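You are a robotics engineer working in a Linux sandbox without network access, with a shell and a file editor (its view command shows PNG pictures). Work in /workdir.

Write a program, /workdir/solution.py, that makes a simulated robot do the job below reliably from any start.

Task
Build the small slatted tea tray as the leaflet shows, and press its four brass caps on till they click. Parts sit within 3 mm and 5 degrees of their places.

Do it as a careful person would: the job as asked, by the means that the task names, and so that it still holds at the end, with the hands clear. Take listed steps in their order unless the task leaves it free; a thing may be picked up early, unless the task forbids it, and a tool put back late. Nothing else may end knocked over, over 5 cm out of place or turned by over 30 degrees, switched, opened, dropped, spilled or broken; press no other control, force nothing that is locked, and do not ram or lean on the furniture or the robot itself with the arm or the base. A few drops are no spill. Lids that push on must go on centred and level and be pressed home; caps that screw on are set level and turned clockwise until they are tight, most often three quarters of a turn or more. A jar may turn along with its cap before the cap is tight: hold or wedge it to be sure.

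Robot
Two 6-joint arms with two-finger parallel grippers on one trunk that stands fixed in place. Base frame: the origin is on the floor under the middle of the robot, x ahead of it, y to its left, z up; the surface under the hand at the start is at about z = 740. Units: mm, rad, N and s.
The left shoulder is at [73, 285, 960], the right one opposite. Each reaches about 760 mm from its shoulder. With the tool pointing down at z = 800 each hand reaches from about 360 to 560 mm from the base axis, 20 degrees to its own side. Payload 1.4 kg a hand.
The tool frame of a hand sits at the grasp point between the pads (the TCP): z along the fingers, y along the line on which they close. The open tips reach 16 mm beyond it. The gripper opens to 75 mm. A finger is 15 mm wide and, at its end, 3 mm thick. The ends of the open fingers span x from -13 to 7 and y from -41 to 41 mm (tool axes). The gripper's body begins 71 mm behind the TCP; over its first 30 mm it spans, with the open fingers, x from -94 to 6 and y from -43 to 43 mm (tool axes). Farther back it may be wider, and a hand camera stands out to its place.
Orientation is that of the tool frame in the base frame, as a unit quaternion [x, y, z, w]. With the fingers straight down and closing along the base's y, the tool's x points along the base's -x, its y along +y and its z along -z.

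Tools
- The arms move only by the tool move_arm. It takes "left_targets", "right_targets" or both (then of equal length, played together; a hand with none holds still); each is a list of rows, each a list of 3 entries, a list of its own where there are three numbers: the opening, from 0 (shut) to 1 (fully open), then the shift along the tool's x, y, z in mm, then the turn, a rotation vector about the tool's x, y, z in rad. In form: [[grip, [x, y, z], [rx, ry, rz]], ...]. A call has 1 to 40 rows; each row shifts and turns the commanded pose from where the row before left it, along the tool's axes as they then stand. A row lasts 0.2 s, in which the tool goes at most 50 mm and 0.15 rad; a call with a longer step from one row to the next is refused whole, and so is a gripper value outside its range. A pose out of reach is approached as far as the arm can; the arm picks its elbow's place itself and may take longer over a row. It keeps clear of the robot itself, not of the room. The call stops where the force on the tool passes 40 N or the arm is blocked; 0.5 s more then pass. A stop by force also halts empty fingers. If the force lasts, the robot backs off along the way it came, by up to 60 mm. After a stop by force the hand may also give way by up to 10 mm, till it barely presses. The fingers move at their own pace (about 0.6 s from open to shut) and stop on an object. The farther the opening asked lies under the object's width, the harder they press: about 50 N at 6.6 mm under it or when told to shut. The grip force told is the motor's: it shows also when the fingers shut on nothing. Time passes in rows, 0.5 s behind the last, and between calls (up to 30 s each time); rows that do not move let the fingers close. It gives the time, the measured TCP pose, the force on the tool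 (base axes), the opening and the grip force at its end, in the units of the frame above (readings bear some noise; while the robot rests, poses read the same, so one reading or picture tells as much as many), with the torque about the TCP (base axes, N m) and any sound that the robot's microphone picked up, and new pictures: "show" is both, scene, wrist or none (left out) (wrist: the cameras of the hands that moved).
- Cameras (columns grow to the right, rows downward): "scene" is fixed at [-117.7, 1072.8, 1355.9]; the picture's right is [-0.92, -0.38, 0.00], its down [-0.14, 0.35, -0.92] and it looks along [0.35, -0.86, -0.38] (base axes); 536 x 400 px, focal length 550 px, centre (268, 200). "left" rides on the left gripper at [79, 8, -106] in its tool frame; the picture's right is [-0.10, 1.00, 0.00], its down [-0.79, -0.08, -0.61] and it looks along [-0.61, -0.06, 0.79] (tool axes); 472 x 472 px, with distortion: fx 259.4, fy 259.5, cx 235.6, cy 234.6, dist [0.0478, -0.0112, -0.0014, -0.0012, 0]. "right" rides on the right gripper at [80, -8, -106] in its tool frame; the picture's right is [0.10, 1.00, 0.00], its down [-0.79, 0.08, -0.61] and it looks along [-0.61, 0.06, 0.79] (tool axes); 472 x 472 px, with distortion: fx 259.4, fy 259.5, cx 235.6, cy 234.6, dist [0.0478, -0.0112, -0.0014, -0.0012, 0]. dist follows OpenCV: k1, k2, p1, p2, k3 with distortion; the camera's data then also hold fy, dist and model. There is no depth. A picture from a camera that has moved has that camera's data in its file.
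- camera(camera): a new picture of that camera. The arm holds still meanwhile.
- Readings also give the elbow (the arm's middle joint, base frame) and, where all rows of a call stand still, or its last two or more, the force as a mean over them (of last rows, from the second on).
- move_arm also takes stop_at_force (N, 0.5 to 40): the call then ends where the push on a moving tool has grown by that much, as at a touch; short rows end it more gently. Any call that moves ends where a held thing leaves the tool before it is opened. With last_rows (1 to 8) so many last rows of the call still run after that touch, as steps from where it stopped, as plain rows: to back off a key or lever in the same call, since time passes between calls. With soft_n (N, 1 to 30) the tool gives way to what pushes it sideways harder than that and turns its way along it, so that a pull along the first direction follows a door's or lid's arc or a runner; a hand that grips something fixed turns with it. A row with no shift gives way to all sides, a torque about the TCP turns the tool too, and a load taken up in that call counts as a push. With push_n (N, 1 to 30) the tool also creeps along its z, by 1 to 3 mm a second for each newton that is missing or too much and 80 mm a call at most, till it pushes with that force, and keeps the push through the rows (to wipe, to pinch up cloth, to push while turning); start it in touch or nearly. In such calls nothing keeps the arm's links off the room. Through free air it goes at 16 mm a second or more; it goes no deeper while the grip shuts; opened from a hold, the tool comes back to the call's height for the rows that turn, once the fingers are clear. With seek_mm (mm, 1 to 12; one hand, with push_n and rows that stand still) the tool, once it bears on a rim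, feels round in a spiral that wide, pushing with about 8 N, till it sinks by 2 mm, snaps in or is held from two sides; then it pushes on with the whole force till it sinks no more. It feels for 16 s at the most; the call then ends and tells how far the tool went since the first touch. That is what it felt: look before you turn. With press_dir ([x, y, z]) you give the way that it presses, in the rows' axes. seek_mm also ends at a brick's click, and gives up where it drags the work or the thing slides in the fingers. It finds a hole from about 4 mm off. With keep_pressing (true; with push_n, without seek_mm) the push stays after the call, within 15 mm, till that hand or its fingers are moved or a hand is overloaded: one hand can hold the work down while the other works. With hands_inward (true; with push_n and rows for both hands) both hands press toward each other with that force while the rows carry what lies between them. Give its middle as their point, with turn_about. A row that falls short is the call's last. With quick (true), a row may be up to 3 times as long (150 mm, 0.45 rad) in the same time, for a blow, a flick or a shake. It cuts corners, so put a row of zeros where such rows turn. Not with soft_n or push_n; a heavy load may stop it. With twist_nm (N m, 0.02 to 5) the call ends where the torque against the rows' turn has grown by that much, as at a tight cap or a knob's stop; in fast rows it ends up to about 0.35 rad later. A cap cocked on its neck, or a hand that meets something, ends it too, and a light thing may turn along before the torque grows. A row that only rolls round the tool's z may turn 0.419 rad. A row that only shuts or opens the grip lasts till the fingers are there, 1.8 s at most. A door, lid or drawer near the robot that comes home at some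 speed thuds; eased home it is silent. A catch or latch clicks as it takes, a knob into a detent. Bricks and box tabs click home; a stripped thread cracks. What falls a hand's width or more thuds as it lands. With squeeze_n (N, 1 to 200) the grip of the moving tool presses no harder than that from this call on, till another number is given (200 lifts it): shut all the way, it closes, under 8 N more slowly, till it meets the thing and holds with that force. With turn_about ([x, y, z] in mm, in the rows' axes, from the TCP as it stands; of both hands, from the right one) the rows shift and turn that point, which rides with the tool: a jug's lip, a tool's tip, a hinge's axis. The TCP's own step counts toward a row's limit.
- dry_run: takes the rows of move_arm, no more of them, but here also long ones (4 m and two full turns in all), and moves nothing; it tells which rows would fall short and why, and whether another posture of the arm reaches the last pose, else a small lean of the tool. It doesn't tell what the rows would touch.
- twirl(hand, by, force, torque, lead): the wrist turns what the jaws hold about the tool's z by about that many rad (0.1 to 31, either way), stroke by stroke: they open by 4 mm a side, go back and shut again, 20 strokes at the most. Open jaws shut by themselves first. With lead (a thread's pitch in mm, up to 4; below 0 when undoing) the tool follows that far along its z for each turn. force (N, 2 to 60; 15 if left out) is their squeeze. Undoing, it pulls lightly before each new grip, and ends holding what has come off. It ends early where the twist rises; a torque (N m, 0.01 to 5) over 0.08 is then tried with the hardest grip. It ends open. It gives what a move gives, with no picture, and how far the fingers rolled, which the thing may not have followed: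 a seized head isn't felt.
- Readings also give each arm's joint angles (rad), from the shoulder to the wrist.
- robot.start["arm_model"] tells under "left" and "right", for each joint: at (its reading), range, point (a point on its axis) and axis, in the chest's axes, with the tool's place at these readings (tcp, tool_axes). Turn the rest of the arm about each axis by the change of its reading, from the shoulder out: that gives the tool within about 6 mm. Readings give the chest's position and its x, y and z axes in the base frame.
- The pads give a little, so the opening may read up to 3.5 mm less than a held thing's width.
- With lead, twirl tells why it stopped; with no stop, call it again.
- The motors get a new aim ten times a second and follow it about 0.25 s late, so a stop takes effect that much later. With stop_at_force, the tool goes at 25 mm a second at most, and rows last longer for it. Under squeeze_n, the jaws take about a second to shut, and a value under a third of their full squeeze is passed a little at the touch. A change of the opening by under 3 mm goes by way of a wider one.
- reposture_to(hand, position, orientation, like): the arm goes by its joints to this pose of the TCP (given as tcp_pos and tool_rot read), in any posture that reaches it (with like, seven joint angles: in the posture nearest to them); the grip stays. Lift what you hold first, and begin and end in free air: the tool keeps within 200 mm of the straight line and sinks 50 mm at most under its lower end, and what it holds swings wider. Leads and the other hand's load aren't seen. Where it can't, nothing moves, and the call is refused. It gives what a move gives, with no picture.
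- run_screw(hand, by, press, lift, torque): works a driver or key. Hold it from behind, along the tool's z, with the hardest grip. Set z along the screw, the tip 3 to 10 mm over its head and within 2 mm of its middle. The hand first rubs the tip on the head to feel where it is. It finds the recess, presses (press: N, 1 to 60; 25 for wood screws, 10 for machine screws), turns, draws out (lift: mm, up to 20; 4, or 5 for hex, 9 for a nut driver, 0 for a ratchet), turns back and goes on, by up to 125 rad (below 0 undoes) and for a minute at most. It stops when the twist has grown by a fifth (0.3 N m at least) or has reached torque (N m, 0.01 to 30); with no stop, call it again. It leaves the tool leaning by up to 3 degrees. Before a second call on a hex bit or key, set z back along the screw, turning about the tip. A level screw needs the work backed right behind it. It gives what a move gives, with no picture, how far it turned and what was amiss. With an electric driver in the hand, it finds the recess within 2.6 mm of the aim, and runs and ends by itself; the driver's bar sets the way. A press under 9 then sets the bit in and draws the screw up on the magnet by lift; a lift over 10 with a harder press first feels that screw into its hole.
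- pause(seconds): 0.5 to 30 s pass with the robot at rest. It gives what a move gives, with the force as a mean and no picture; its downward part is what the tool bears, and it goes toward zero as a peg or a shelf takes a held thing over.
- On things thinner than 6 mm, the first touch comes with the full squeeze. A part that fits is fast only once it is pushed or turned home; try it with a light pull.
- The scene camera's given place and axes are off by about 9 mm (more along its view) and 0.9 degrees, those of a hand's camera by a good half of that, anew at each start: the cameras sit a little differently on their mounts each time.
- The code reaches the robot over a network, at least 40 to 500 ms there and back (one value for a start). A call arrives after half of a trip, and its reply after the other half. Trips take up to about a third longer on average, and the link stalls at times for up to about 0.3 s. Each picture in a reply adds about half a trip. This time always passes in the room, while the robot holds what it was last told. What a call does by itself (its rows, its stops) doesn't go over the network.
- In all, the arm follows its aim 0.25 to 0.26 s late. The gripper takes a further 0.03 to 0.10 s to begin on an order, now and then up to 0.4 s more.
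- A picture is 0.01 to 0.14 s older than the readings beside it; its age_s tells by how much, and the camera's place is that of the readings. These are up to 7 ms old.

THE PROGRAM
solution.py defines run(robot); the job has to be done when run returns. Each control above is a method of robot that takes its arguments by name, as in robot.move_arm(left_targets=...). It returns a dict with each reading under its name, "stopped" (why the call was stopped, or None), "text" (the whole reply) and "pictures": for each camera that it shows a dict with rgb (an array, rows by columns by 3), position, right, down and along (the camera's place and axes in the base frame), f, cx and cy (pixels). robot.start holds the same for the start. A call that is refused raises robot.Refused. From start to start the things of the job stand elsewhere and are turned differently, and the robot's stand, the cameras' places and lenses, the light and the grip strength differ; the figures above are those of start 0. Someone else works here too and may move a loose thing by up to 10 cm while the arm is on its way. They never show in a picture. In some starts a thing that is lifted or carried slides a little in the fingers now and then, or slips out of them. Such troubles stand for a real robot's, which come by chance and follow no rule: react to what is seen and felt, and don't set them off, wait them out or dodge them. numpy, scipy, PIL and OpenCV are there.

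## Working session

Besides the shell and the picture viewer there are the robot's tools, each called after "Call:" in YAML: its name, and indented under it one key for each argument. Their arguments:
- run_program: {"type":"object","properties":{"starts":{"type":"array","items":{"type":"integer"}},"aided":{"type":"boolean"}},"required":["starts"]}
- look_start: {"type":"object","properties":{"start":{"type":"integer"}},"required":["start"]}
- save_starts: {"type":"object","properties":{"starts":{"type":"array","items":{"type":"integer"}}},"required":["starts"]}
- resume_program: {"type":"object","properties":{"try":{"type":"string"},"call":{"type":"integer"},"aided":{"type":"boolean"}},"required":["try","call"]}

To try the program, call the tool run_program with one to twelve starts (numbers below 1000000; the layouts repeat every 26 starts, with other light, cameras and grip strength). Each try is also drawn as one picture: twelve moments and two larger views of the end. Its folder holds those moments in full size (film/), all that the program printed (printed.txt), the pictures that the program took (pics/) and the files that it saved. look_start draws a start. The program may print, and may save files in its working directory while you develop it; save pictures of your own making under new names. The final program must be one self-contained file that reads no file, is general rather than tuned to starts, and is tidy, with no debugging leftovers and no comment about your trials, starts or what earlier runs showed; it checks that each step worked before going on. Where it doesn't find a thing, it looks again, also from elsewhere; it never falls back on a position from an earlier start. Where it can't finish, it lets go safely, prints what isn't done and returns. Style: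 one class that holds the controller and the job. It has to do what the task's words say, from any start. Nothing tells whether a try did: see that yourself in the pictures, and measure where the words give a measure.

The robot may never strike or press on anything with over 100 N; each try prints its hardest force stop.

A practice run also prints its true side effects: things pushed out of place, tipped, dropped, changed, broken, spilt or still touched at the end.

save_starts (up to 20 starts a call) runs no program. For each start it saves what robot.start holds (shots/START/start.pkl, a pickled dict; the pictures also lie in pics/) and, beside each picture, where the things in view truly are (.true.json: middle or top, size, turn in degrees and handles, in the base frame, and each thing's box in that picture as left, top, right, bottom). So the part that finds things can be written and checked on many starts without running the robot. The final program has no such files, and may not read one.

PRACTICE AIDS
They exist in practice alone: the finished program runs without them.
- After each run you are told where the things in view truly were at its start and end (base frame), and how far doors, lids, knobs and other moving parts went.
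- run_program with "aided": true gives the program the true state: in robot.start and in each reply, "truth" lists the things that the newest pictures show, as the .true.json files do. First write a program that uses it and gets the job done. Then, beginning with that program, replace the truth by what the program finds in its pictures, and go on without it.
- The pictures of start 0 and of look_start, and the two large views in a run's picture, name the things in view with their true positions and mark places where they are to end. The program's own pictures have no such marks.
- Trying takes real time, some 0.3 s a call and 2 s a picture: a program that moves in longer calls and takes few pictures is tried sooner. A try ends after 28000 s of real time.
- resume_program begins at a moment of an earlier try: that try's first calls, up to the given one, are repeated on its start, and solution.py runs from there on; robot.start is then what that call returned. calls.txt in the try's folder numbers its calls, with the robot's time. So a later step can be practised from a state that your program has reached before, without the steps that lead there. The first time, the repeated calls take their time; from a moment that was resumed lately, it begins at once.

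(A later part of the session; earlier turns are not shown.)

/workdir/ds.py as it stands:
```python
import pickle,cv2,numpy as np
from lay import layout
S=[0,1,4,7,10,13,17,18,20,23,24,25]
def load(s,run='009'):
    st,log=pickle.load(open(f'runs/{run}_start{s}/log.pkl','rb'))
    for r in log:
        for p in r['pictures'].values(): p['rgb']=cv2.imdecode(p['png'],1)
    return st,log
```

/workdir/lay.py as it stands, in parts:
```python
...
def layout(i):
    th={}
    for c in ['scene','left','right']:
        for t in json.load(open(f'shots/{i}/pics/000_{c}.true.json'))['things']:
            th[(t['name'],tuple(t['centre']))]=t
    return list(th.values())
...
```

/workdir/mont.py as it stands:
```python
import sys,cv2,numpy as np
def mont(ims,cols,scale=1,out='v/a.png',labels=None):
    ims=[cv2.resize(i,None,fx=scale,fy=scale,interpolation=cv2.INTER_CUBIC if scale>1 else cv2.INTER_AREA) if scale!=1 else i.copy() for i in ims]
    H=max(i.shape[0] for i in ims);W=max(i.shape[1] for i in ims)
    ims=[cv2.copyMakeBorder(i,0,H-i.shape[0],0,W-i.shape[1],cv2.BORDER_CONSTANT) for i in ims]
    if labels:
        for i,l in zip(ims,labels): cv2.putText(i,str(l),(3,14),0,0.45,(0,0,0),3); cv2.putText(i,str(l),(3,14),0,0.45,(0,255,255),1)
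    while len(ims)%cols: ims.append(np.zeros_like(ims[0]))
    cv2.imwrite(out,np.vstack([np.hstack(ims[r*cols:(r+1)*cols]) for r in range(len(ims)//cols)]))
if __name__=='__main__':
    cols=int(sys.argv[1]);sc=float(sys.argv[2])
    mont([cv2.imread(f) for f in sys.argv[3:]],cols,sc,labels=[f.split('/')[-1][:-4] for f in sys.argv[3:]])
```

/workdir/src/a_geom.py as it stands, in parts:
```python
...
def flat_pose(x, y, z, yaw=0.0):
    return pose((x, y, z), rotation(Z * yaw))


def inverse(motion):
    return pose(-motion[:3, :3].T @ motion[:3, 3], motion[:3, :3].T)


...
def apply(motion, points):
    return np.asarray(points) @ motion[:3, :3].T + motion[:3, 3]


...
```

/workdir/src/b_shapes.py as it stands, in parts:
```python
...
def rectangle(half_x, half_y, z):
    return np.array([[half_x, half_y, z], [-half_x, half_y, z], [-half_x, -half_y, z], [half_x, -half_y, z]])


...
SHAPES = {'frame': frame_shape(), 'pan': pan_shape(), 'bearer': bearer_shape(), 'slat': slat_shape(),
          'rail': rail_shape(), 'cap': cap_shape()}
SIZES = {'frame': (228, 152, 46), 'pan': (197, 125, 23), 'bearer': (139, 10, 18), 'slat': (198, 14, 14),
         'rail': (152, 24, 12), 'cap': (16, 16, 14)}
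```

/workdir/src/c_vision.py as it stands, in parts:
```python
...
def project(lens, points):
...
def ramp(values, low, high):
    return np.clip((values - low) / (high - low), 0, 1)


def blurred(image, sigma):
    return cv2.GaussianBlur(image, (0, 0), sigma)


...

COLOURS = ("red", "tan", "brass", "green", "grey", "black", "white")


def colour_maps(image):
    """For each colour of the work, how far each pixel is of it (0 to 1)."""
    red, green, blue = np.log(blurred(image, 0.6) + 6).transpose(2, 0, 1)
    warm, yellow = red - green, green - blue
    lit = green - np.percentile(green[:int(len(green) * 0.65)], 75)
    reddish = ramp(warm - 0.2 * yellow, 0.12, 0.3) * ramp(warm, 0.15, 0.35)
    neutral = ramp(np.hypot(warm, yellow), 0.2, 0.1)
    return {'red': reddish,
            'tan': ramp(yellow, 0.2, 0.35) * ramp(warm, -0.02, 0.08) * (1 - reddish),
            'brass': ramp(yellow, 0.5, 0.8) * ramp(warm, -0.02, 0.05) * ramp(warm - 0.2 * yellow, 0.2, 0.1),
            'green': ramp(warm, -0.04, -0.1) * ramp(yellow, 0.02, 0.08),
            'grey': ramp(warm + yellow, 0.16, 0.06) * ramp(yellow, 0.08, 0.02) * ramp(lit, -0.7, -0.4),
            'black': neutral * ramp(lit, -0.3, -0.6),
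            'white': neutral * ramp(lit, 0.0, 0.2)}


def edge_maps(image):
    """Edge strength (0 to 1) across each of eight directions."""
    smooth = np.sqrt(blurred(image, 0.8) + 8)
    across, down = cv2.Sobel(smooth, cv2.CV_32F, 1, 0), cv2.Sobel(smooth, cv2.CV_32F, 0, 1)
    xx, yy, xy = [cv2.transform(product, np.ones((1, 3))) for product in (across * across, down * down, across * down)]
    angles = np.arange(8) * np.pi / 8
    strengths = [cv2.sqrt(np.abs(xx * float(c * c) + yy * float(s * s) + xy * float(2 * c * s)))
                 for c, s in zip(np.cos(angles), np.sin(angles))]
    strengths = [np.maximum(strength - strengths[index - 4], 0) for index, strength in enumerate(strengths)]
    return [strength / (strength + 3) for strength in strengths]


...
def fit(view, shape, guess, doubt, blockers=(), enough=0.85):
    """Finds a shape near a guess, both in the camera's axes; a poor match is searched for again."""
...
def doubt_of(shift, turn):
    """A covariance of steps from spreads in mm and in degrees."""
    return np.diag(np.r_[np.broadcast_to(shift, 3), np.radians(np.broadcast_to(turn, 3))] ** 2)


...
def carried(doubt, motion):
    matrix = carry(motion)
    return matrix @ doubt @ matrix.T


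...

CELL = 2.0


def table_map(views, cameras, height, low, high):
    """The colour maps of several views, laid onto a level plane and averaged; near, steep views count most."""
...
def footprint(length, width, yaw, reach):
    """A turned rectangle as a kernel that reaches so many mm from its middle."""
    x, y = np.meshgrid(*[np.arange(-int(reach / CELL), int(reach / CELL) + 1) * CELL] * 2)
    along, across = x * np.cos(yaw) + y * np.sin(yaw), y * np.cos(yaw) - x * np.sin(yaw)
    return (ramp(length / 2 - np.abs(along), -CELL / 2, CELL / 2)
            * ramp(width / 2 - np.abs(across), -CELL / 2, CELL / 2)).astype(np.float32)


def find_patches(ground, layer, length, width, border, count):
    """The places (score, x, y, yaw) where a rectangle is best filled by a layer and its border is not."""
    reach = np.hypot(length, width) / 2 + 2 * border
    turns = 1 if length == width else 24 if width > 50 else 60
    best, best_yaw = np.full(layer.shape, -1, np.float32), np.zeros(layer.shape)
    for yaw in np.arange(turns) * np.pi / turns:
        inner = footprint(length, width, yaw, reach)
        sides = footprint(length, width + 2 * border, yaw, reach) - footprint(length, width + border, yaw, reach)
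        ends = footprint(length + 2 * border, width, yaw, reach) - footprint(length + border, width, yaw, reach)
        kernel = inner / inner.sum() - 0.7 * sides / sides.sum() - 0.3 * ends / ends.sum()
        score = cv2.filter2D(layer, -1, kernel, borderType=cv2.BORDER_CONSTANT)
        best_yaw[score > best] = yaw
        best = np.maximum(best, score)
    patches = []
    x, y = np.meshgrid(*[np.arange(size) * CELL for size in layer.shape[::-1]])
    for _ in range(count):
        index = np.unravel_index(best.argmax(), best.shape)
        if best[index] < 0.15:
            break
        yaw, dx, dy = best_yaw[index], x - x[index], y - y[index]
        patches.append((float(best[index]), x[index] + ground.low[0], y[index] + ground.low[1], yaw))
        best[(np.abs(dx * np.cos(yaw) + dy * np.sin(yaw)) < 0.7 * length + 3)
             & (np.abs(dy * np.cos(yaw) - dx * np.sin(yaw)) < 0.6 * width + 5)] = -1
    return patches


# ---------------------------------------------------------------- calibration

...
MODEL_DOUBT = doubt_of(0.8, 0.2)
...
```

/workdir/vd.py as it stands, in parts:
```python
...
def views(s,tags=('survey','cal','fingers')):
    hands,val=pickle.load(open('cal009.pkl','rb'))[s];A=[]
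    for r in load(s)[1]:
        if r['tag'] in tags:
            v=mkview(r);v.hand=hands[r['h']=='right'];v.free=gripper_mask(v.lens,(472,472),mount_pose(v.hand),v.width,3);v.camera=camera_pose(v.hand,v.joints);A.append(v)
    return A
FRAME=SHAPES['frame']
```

```bash
cd /workdir && python3 - <<'E'
s=open('src/c_vision.py').read()
a=s.index('COLOURS = ');b=s.index('def edge_maps')
s=s[:a]+'''def colour_maps(image):
    """For each colour of the work, how far each pixel is of it (0 to 1); brightness counts against the table's."""
    red, green, blue = np.log(blurred(image, 0.6) + 6).transpose(2, 0, 1)
    warm, yellow = red - green, green - blue
    table = ramp(warm, -0.03, -0.08) * ramp(yellow, 0.0, 0.05)
    bare = green[table > 0.9]
    lit = green - (np.percentile(bare, 60) if len(bare) > 3000 else np.median(green[-60:-30, 190:280]) + 0.8)
    reddish = ramp(warm - 0.2 * yellow, 0.08, 0.26) * ramp(warm, 0.15, 0.32)
    neutral = ramp(np.hypot(warm, yellow), 0.14, 0.07)
    return {'red': reddish, 'green': table,
            'tan': ramp(yellow, 0.14, 0.26) * ramp(warm, -0.02, 0.06) * ramp(warm - 0.2 * yellow, 0.26, 0.16),
            'brass': ramp(yellow, 0.35, 0.6) * ramp(warm, -0.02, 0.05) * ramp(warm - 0.2 * yellow, 0.2, 0.1),
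            'pale': neutral * ramp(lit, -0.5, -0.3),
            'black': neutral * ramp(lit, -0.1, -0.3)}


'''+s[b:]
s=s.replace("CELL = 2.0\n","CELL = 2.0\nCOLOURS = ('red', 'green', 'tan', 'brass', 'pale', 'black')\n")
a=s.index('def find_patches');b=s.index('# ---------------------------------------------------------------- calibration')
s=s[:a]+'''def patch_kernel(length, width, border, yaw):
    """Rewards a layer inside a rectangle and punishes it round about."""
    reach = np.hypot(length, width) / 2 + border
    inner = footprint(length, width, yaw, reach)
    sides = footprint(length, width + 2 * border, yaw, reach) - footprint(length, width + border, yaw, reach)
    ends = footprint(length + 2 * border, width, yaw, reach) - footprint(length + border, width, yaw, reach)
    return inner / inner.sum() - 0.7 * sides / sides.sum() - 0.3 * ends / ends.sum()


def rim_kernel(length, width, border, yaw):
    """Rewards a layer along the rim of a rectangle and punishes it inside."""
    reach = np.hypot(length, width) / 2 + border
    inner = footprint(length - 2 * border, width - 2 * border, yaw, reach)
    rim = footprint(length + border, width + border, yaw, reach) - inner
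    return 2 * (rim / rim.sum() - inner / inner.sum())


def covered(ground, place, length, width):
    """The cells of a map under a rectangle."""
    mask = np.zeros(ground.seen.shape, np.uint8)
    corners = (apply(place, rectangle(length / 2, width / 2, 0))[:, :2] - ground.low) / CELL
    cv2.fillConvexPoly(mask, np.round(corners).astype(np.int32), 1)
    return mask > 0


def find_patches(ground, layer, length, width, border, count, kernel=patch_kernel):
    """The places (x, y, yaw) where a layer best answers a kernel, the best first."""
    turns = 1 if length == width else 36 if 50 < width < 200 else 60
    best, best_yaw = np.full(layer.shape, -1, np.float32), np.zeros(layer.shape)
    for yaw in np.arange(turns) * np.pi / turns:
        score = cv2.filter2D(layer.astype(np.float32), -1, kernel(length, width, border, yaw), borderType=cv2.BORDER_CONSTANT)
        best_yaw[score > best] = yaw
        best = np.maximum(best, score)
    patches = []
    while len(patches) < count and best.max() > 0.2:
        index = np.unravel_index(best.argmax(), best.shape)
        x, y = ground.low + CELL * np.array(index[::-1])
        patches.append((x, y, best_yaw[index]))
        best[covered(ground, flat_pose(x, y, 0, best_yaw[index]), 1.5 * length + 6, 1.2 * width + 10)] = -1
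    return patches


def disc(diameter):
    return cv2.getStructuringElement(cv2.MORPH_ELLIPSE, (int(diameter / CELL) | 1,) * 2)


def lay_of_land(ground, known):
    """Adds to a map where the table and its boards are, and how high the things that are no parts may rise.

    Such things, like the leaflet, are taken to lean back from the robot.
    """
    green = cv2.morphologyEx((ground.layers['green'] > 0.6).astype(np.uint8), cv2.MORPH_OPEN, disc(14))
    table = np.zeros_like(green)
    cv2.fillConvexPoly(table, cv2.convexHull(cv2.findNonZero(green)), 1)
    ground.table = table > 0
    ground.boards = np.zeros_like(ground.table)
    for x, y, yaw in find_patches(ground, ground.layers['tan'] * ground.table, *BOARD[:2], 6, 2, rim_kernel):
        ground.boards |= covered(ground, flat_pose(x, y, 0, yaw), *BOARD[:2])
    other = ground.table & ground.seen & (ground.layers['green'] < 0.5) & ~ground.boards
    for thing in known:
        length, width, height = SIZES[thing.kind]
        other &= ~covered(ground, thing.place, length + height, width + height)
    ground.other = cv2.morphologyEx(other.astype(np.uint8), cv2.MORPH_OPEN, disc(70)) > 0
    ground.rise = np.minimum(np.cumsum(cv2.dilate(ground.other.astype(np.uint8), disc(24)), 1) * CELL * 2.2, 290)


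def cells(ground, layer, points):
    """A layer's values under some points."""
    index = np.round((points[..., :2] - ground.low) / CELL).astype(int)
    return layer[np.clip(index[..., 1], 0, layer.shape[0] - 1), np.clip(index[..., 0], 0, layer.shape[1] - 1)]


'''+s[b:]
open('src/c_vision.py','w').write(s)
s=open('src/b_shapes.py').read()
s+="BOARD = (340, 230, 8)\n"
open('src/b_shapes.py','w').write(s)
E
cat > t8.py <<'E'
exec(open('vd.py').read())
import sys,time
def best_views(A,kind,place):
    L=SIZES[kind];P=np.c_[np.linspace(-.5,.5,9)*L[0],np.zeros(9),np.full(9,L[2]/2)];o=[]
    for v in A:
        I=apply(inverse(v.camera)@place,P);u=project(v.lens,I).round().astype(int)
        ok=(I[:,2]>40)&(np.abs(I[:,:2]).max(1)<1.3*I[:,2])&v.free[np.clip(u[:,1],0,471),np.clip(u[:,0],0,471)]
        d=np.linalg.norm(I[4]);o.append((ok.mean()**2*(1+ok[0]+ok[-1])*(v.camera[2,3]-place[2,3])/d**2,v))
    return [v for sc,v in sorted(o,key=lambda a:-a[0]) if sc>0]
def check(A,kind,x,y,yaw,frame):
    place=flat_pose(x,y,744,yaw);D=doubt_of((6,4,4),(1,3,2.5));F=[]
    for v in best_views(A,kind,place)[:2]:
        g=inverse(v.camera)@place
        f=fit(v,SHAPES[kind],g,D+carried(MODEL_DOUBT,inverse(g)),[(inverse(place)@frame,FRAME.boxes)]);F.append(f)
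        if f.support>.5: place=v.camera@f.place;D=f.doubt+carried(MODEL_DOUBT,inverse(f.place))*3
    return place,F
ims=[];Ev={}
for s in [int(a) for a in sys.argv[1:]] or S:
    t0=time.time();A=views(s,('survey',));g=table_map(A,[v.camera for v in A],750,(100,-720),(900,600));val=pickle.load(open('cal009.pkl','rb'))[s][1]
    Fp=flat_pose(val[-3],val[-2],val[-4],val[-1]);L=layout(s);known=[Record(kind='frame',place=Fp)];out=''
    for kind,col,border,n in(('pan','black',14,2),('slat','red',10,10),('rail','red',10,5),('bearer','tan',10,6),('cap','brass',10,8)):
        lay=g.layers[col]*~covered(g,Fp,228,152)
        if kind!='pan': lay=lay*g.table*~g.other
        for x,y,yaw in find_patches(g,lay,*SIZES[kind][:2],border,n):
            pl,F=check(A,kind,x,y,yaw,Fp);c=apply(pl,[0,0,SIZES[kind][2]/2])
            tr=min([t for t in L if kind in t['name']],key=lambda t:np.linalg.norm(c-t['centre']));e=c-tr['centre'];good=np.linalg.norm(e)<12
            Ev.setdefault((kind,good),[]).append([s,*[getattr(f,k) for k in('support','colour','seen') for f in (F*2)[:2]],*e]) if F else 0
            if good: tr['found']=1
            if kind=='pan' and good: known.append(Record(kind='pan',place=pl))
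        if kind=='pan': lay_of_land(g,known)
    print(s,'missed',[(t['name'],t['centre']) for t in L if 'found' not in t and t['name'].split()[-1] in SIZES and 'frame' not in t['name']],round(time.time()-t0,1))
    im=np.stack([g.boards*120+g.table*60,g.layers['green']*120+g.layers['tan']*255,np.minimum(g.rise,200)+g.layers['red']*200],-1)
    ims.append(np.clip(im,0,255).astype(np.uint8).transpose(1,0,2)[::-1,::-1])
mont(ims,4,.5)
for k,a in sorted(Ev.items()):
    a=np.array(a);print(k,len(a),'sup',np.percentile(a[:,1:3].mean(1),[0,10,50,90,100]),'col',np.percentile(a[:,3:5].mean(1),[0,10,50,90,100]),'err',np.abs(a[:,7:]).max(0) if k[1] else '',a[:,7:].std(0) if k[1] else '',a[:,7:].mean(0) if k[1] else '')
pickle.dump(Ev,open('ev.pkl','wb'))
E
python3 t8.py
```

```text
0 missed [] 7.6
1 missed [] 6.8
4 missed [] 7.2
7 missed [] 7.4
10 missed [] 8.0
13 missed [] 7.4
17 missed [] 7.9
18 missed [] 8.3
20 missed [('tray slat', [734.0, 388.0, 747.0]), ('notched bearer', [573.0, 320.0, 757.0])] 7.7
23 missed [] 7.8
24 missed [] 8.0
25 missed [] 7.2
('bearer', np.False_) 49 sup [0.37 0.45 0.54 0.64 0.83] col [0.37 0.39 0.44 0.89 1.  ] err   
('bearer', np.True_) 23 sup [0.66 0.72 0.78 0.86 0.87] col [0.71 0.81 0.9  0.97 0.98] err [4.69 6.81 7.14] [2.42 2.07 2.41] [0.65 2.77 1.79]
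('cap', np.False_) 1 sup [0.36 0.36 0.36 0.36 0.36] col [0.16 0.16 0.16 0.16 0.16] err   
('cap', np.True_) 48 sup [0.44 0.52 0.68 0.92 1.  ] col [0.34 0.42 0.54 0.67 0.9 ] err [10.45  4.98  7.38] [2.45 2.3  2.62] [ 0.77 -0.63 -0.21]
('pan', np.False_) 12 sup [0.08 0.1  0.14 0.21 0.22] col [0.57 0.59 0.64 0.67 0.76] err   
('pan', np.True_) 12 sup [0.72 0.79 0.87 0.93 0.95] col [0.84 0.93 0.97 0.99 0.99] err [8.91 8.13 6.67] [3.78 3.2  3.61] [ 3.72 -1.37 -1.08]
('rail', np.False_) 36 sup [0.43 0.57 0.8  0.87 0.89] col [0.38 0.51 0.54 0.59 1.  ] err   
('rail', np.True_) 24 sup [0.83 0.91 0.96 0.99 1.  ] col [0.57 0.71 0.84 0.97 0.98] err [4.26 7.05 5.6 ] [1.71 2.75 1.46] [ 1.23 -1.4  -2.  ]
('slat', np.False_) 46 sup [0.   0.14 0.53 0.82 0.98] col [0.   0.16 0.7  0.88 1.  ] err   
('slat', np.True_) 74 sup [0.64 0.81 0.99 1.   1.  ] col [0.75 0.88 1.   1.   1.  ] err [7.25 8.68 7.54] [2.06 2.14 1.69] [ 0.78  3.94 -1.75]
```

View /workdir/v/a.png

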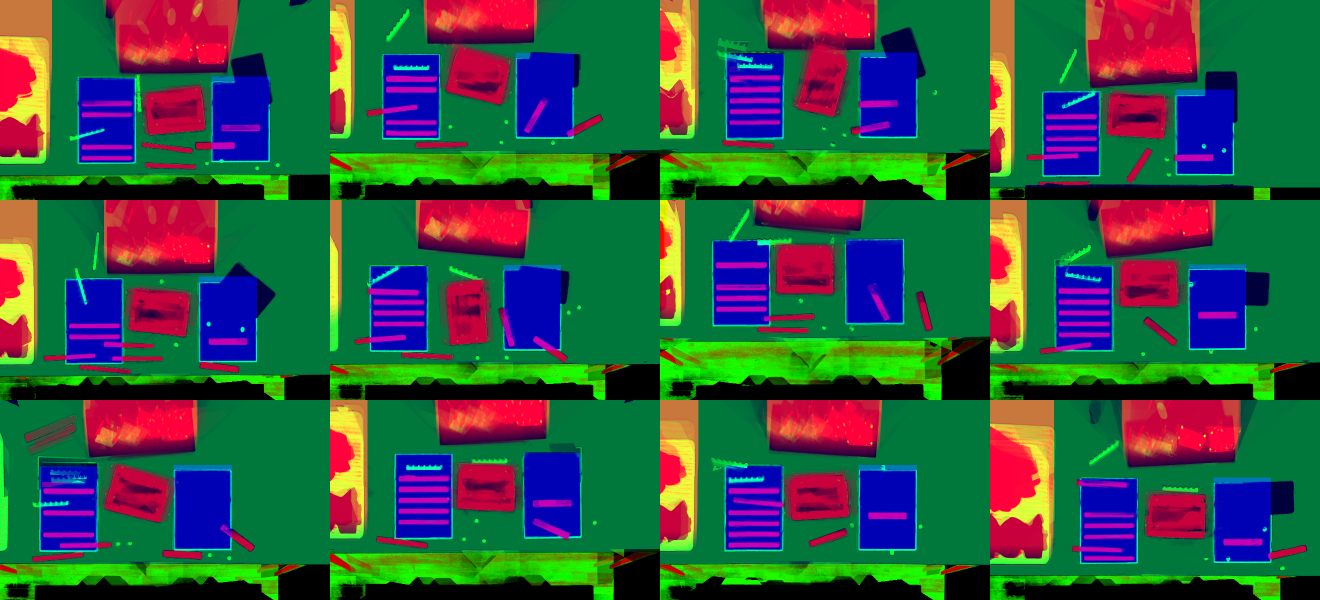

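```bash
cd /workdir && ls && cat src/a_geom.py && cat src/b_shapes.py
```

```text
base.py
cal009.pkl
devbase.py
ds.py
ev.pkl
exp2.py
exp3.py
exp4.py
exp5.py
fit0.py
kin.py
lay.py
m1.pkl
m1.py
m2.py
m3.py
m4.py
m5.py
mont.py
pics
plot.py
plotlay.py
runs
sg.pkl
shots
solution.py
src
start0
t1.py
t2.py
t3.py
t4.py
t5.py
t6.py
t7.py
t8.py
v
vd.py
vis0.py
"""Builds the slatted tea tray: pan, bearers, slats, end rails and caps go into or onto the frame."""
from types import SimpleNamespace as Record

import cv2
import numpy as np

# ---------------------------------------------------------------- rigid motions (mm, rad)

X, Y, Z = np.eye(3)
DOWN = np.diag([-1.0, 1.0, -1.0])


def rotation(vector):
    return cv2.Rodrigues(np.asarray(vector, float))[0]


def quaternion_matrix(quaternion):
    x, y, z, w = np.asarray(quaternion) / np.linalg.norm(quaternion)
    cross = np.array([[0, -z, y], [z, 0, -x], [-y, x, 0]])
    return np.eye(3) + 2 * w * cross + 2 * cross @ cross


def rotation_vector(matrix):
    sine = np.array([matrix[2, 1] - matrix[1, 2], matrix[0, 2] - matrix[2, 0], matrix[1, 0] - matrix[0, 1]]) / 2
    size, cosine = np.linalg.norm(sine), (np.trace(matrix) - 1) / 2
    if size < 1e-4:
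        return sine if cosine > 0 else cv2.Rodrigues(np.ascontiguousarray(matrix))[0].ravel()
    return sine * np.arctan2(size, cosine) / size


def pose(position=(0, 0, 0), matrix=None):
    result = np.eye(4)
    result[:3, 3] = position
    if matrix is not None:
        result[:3, :3] = matrix
    return result


def flat_pose(x, y, z, yaw=0.0):
    return pose((x, y, z), rotation(Z * yaw))


def inverse(motion):
    return pose(-motion[:3, :3].T @ motion[:3, 3], motion[:3, :3].T)


def from_step(step):
    return pose(step[:3], rotation(step[3:]))


def to_step(motion):
    return np.r_[motion[:3, 3], rotation_vector(motion[:3, :3])]


def apply(motion, points):
    return np.asarray(points) @ motion[:3, :3].T + motion[:3, 3]


def raised(motion, height):
    return pose(Z * height) @ motion


def heading(motion):
    return np.arctan2(motion[1, 0], motion[0, 0])


def unit(vectors):
    return vectors / np.maximum(np.linalg.norm(vectors, axis=-1, keepdims=True), 1e-9)


def tool_attitude(yaw, lean=0.0, side=0.0):
    """Fingers down with the camera behind them as seen along yaw; then leant forward and sideways."""
    return rotation(Z * yaw) @ DOWN @ rotation(X * side) @ rotation(-Y * lean)


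# ---------------------------------------------------------------- the arm

# Joints, counted alike on both arms: turret, shoulder, elbow, pitch, swing, roll.
SHOULDER_OUT, UPPER_ARM, WRIST_LINK = 20.0, 264.0, 73.9
FOREARM, FOREARM_BEND = np.hypot(245.0, 60.0), np.arctan2(245.0, 60.0) - np.pi / 2
WRIST_TO_TCP = np.array([44.0, 0.0, 166.3])
JOINT_LOW = np.array([-1.9, -1.5, 0.36, -1.53, -1.53, -2.06])
JOINT_HIGH = np.array([1.9, 2.06, 3.05, 1.53, 1.53, 2.06])


def arm_points(root, joints):
    """Elbow, pitch joint and wrist, and the tool's attitude."""
    turret, shoulder, elbow, pitch, swing, roll = joints
    out = np.array([np.cos(turret), np.sin(turret), 0.0])
    fore, hand = shoulder + elbow + FOREARM_BEND, shoulder + elbow + pitch
    first = root + out * (SHOULDER_OUT + UPPER_ARM * np.sin(shoulder)) + Z * UPPER_ARM * np.cos(shoulder)
    second = first + FOREARM * (out * np.sin(fore) + Z * np.cos(fore))
    third = second + WRIST_LINK * (out * np.sin(hand) + Z * np.cos(hand))
    attitude = (rotation(Z * turret) @ rotation(Y * (hand - np.pi)) @ rotation(X * swing)
                @ rotation(Z * roll) @ DOWN)
    return first, second, third, attitude


def forward(root, joints):
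    *_, wrist, attitude = arm_points(root, joints)
    return pose(wrist + attitude @ WRIST_TO_TCP, attitude)


def solve(root, tools):
    """Joint angles for one tool pose or a stack of them; an elbow under 0.24 marks a pose out of reach."""
    attitude = tools[..., :3, :3]
    wrist = tools[..., :3, 3] - attitude @ WRIST_TO_TCP - root
    turret = np.arctan2(wrist[..., 1], wrist[..., 0])
    c, s = np.cos(turret)[..., None], np.sin(turret)[..., None]
    turned = attitude @ DOWN
    first, third = c * turned[..., 0, :] + s * turned[..., 1, :], turned[..., 2, :]
    second = c * turned[..., 1, :] - s * turned[..., 0, :]
    hand = np.arctan2(first[..., 2], third[..., 2]) + np.pi
    swing = -np.arcsin(np.clip(second[..., 2], -1, 1))
    roll = np.arctan2(second[..., 0], second[..., 1])
    out = np.hypot(wrist[..., 0], wrist[..., 1]) - SHOULDER_OUT - WRIST_LINK * np.sin(hand)
    up = wrist[..., 2] - WRIST_LINK * np.cos(hand)
    cosine = (out ** 2 + up ** 2 - UPPER_ARM ** 2 - FOREARM ** 2) / (2 * UPPER_ARM * FOREARM)
    bend = np.arccos(np.clip(cosine, -1, 1)) - np.maximum(cosine - 1, 0)
    shoulder = np.arctan2(out, up) - np.arctan2(FOREARM * np.sin(bend), UPPER_ARM + FOREARM * np.cos(bend))
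    elbow = bend - FOREARM_BEND
    return np.stack([turret, shoulder, elbow, hand - shoulder - elbow, swing, roll], -1)


def joint_room(joints):
    """How far the joint nearest to a limit still is from it."""
    return np.minimum(joints - JOINT_LOW, JOINT_HIGH - joints).min(-1)


# ---------------------------------------------------------------- shapes

# A shape is a table of short pieces of edge and some boxes that hide what lies behind them. A piece holds
# its bevel's axis (0:3), its direction (3:6), its outward direction (6:9), half the angle through which the
# surface turns there (9), the bevel's radius (10) and its length (11).
ROUND = np.pi / 2


def edge(start, end, outward, spread=np.pi / 4, bevel=0.6, spacing=5.0):
    start, end, outward = np.asarray(start, float), np.asarray(end, float), unit(np.asarray(outward, float))
    length = np.linalg.norm(end - start)
    count = max(1, int(length / spacing))
    points = start + np.outer((np.arange(count) + 0.5) / count, end - start)
    if spread < ROUND:
        points -= outward * bevel / np.cos(spread)
    rest = np.r_[(end - start) / length, outward, spread, bevel, length / count]
    return np.c_[points, np.tile(rest, (count, 1))]


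def face(corners, normal, **style):
    """The edges round a flat face; its corners run counter-clockwise about the normal, those of a hole clockwise."""
    corners = np.asarray(corners, float)
    return np.vstack([edge(a, b, normal + unit(np.cross(b - a, normal)), **style)
                      for a, b in zip(corners, np.roll(corners, -1, 0))])


def prism(corners, depth, **style):
    """The edges of the solid that lies behind a face by the vector depth."""
    corners, normal = np.asarray(corners, float), -unit(np.asarray(depth, float))
    pieces = [face(corners, normal, **style), face(corners[::-1] + depth, -normal, **style)]
    sides = unit(np.cross(np.roll(corners, -1, 0) - corners, normal))
    for corner, before, after in zip(corners, np.roll(sides, 1, 0), sides):
        turn = np.arctan2(np.cross(before, after) @ normal, before @ after)
        if turn > 0.1:
            pieces.append(edge(corner, corner + depth, before + after, turn / 2, **style))
    return np.vstack(pieces)


def rectangle(half_x, half_y, z):
    return np.array([[half_x, half_y, z], [-half_x, half_y, z], [-half_x, -half_y, z], [half_x, -half_y, z]])


def circle(x, y, z, radius, count=12):
    angles = np.arange(count) * 2 * np.pi / count
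    return [x, y, z] + radius / np.cos(np.pi / count) * np.c_[np.cos(angles), np.sin(angles), 0 * angles]


def rounded_rectangle(half_x, half_y, z, radius):
    angles = np.linspace(0, np.pi / 2, 4) + np.arange(4)[:, None] * np.pi / 2
    arcs = radius * np.stack([np.cos(angles), np.sin(angles), 0 * angles], -1)
    return (rectangle(half_x - radius, half_y - radius, z)[:, None] + arcs).reshape(-1, 3)


def cylinder(x, y, low, high, radius, bevel, count=12):
    shank = [edge((x, y, low), (x, y, high - bevel), way, ROUND, radius, 3.0) for way in (X + 0.1 * Y, -X - 0.1 * Y)]
    return np.vstack(shank + [face(circle(x, y, high, radius, count), Z, bevel=bevel)])


def box(x, y, z):
    return np.sort(np.array([x, y, z], float), 1).T


def make_shape(colour, pieces, boxes):
    return Record(colour=colour, pieces=np.vstack(pieces), boxes=np.array(boxes).reshape(-1, 2, 3))


SIGNS = [(1, 1), (-1, 1), (-1, -1), (1, -1)]
RIM_HEIGHT, PIN_HEIGHT, PIN_X, PIN_Y, POCKET_X, SLAT_PITCH = 46.0, 66.0, 107.0, 52.0, 60.0, 20.29


def frame_shape():
    side = [(100, 64), (65.5, 64), (65.5, 70), (54.5, 70), (54.5, 64), (-54.5, 64), (-54.5, 70), (-65.5, 70),
            (-65.5, 64), (-100, 64)]
    opening = np.c_[np.r_[side, -np.array(side)], np.full(20, RIM_HEIGHT)]
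    pieces = [prism(rectangle(114, 76, RIM_HEIGHT), -Z * 22, spacing=7.0), face(opening[::-1], Z),
              face(rectangle(112, 74, 6)[::-1], -Z, spacing=10.0)]
    boxes = [box((-111.5, 111.5), (-73.5, 73.5), (6.5, 24))]
    for sign in (1, -1):
        boxes += [box((100 * sign, 114 * sign), (-76, 76), (24, RIM_HEIGHT)),
                  box((-114, 114), (70 * sign, 76 * sign), (24, RIM_HEIGHT))]
    for a, b in SIGNS:
        pieces.append(cylinder(PIN_X * a, PIN_Y * b, RIM_HEIGHT + 2, PIN_HEIGHT, 3.0, 1.2, 6))
        boxes.append(box((PIN_X * a - 2.3, PIN_X * a + 2.3), (PIN_Y * b - 2.3, PIN_Y * b + 2.3), (24, PIN_HEIGHT - 1)))
    return make_shape('red', pieces, boxes)


def finger_shape(width):
    front = [(5.94, 2.68, 13.57), (6.17, 7.46, -14.1), (6.1, 23.0, -51.4)]
    back = [(5.01, 0.19, 14.3), (-8.42, -0.19, 11.41), (-60.0, 2.65, -47.8)]
    pieces = []
    for sign in (1, -1):
        outer, inner = [(np.array(line) + Y * width / 2) * (1, sign, 1) for line in (front, back)]
        pieces += [edge(a, b, Y * sign, ROUND, 0.0, 3.0) for a, b in zip(outer, outer[1:])]
        pieces.append(edge(inner[0], outer[0], Z + X, ROUND, 0.0, 1.2))
        if width > 30:
            pieces += [edge(a, b, -Y * sign, ROUND, 0.0, 4.0) for a, b in zip(inner, inner[1:])]
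    return make_shape('black', pieces, [])


def pan_shape():
    rim = rounded_rectangle(98.5, 62.5, 14, 7)
    return make_shape('black', [face(rim, Z, spacing=8.0), face(rim[::-1] - 14 * Z, -Z, spacing=8.0),
                                prism(rectangle(25, 6, 23), -Z * 17, spacing=3.0)],
                      [box((-25, 25), (-6, 6), (0, 23)), box((-96, 96), (-60, 60), (0.5, 6))])


def bearer_shape():
    profile, boxes = [(-69.5, 0), (69.5, 0), (69.5, 18)], [box((-69.5, 69.5), (-5, 5), (0, 8))]
    for middle in (2.5 - np.arange(6)) * SLAT_PITCH:
        profile += [(middle + x, z) for x, z in ((8.7, 18), (7.5, 16.5), (7.5, 8), (-7.5, 8), (-7.5, 16.5), (-8.7, 18))]
    for middle in (3 - np.arange(7)) * SLAT_PITCH:
        boxes.append(box((middle - 2.4, middle + 2.4), (-5, 5), (0, 17.5)))
    corners = np.insert(np.array(profile + [(-69.5, 18)]), 1, -5, axis=1)
    return make_shape('tan', [prism(corners, Y * 10, bevel=0.3, spacing=4.0)], boxes)


def rail_shape():
    holes = [face(circle(x, 0, 12, 3.6, 8)[::-1], Z, bevel=0.2) for x in (PIN_Y, -PIN_Y)]
    return make_shape('red', [prism(rectangle(76, 12, 12), -Z * 12, bevel=1.0, spacing=4.0)] + holes,
                      [box((-76, 76), (-12, 12), (0, 12))])


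def slat_shape():
    return make_shape('red', [prism(rectangle(99, 7, 14), -Z * 14, bevel=0.8, spacing=4.0)],
                      [box((-99, 99), (-7, 7), (0, 14))])


def cap_shape():
    return make_shape('brass', [cylinder(0, 0, 0, 14, 8.0, 3.0, 16), face(circle(0, 0, 0, 8.0, 16)[::-1], -Z, bevel=0.3)],
                      [box((-5.5, 5.5), (-5.5, 5.5), (0.5, 13))])


SHAPES = {'frame': frame_shape(), 'pan': pan_shape(), 'bearer': bearer_shape(), 'slat': slat_shape(),
          'rail': rail_shape(), 'cap': cap_shape()}
SIZES = {'frame': (228, 152, 46), 'pan': (197, 125, 23), 'bearer': (139, 10, 18), 'slat': (198, 14, 14),
         'rail': (152, 24, 12), 'cap': (16, 16, 14)}
BOARD = (340, 230, 8)
```

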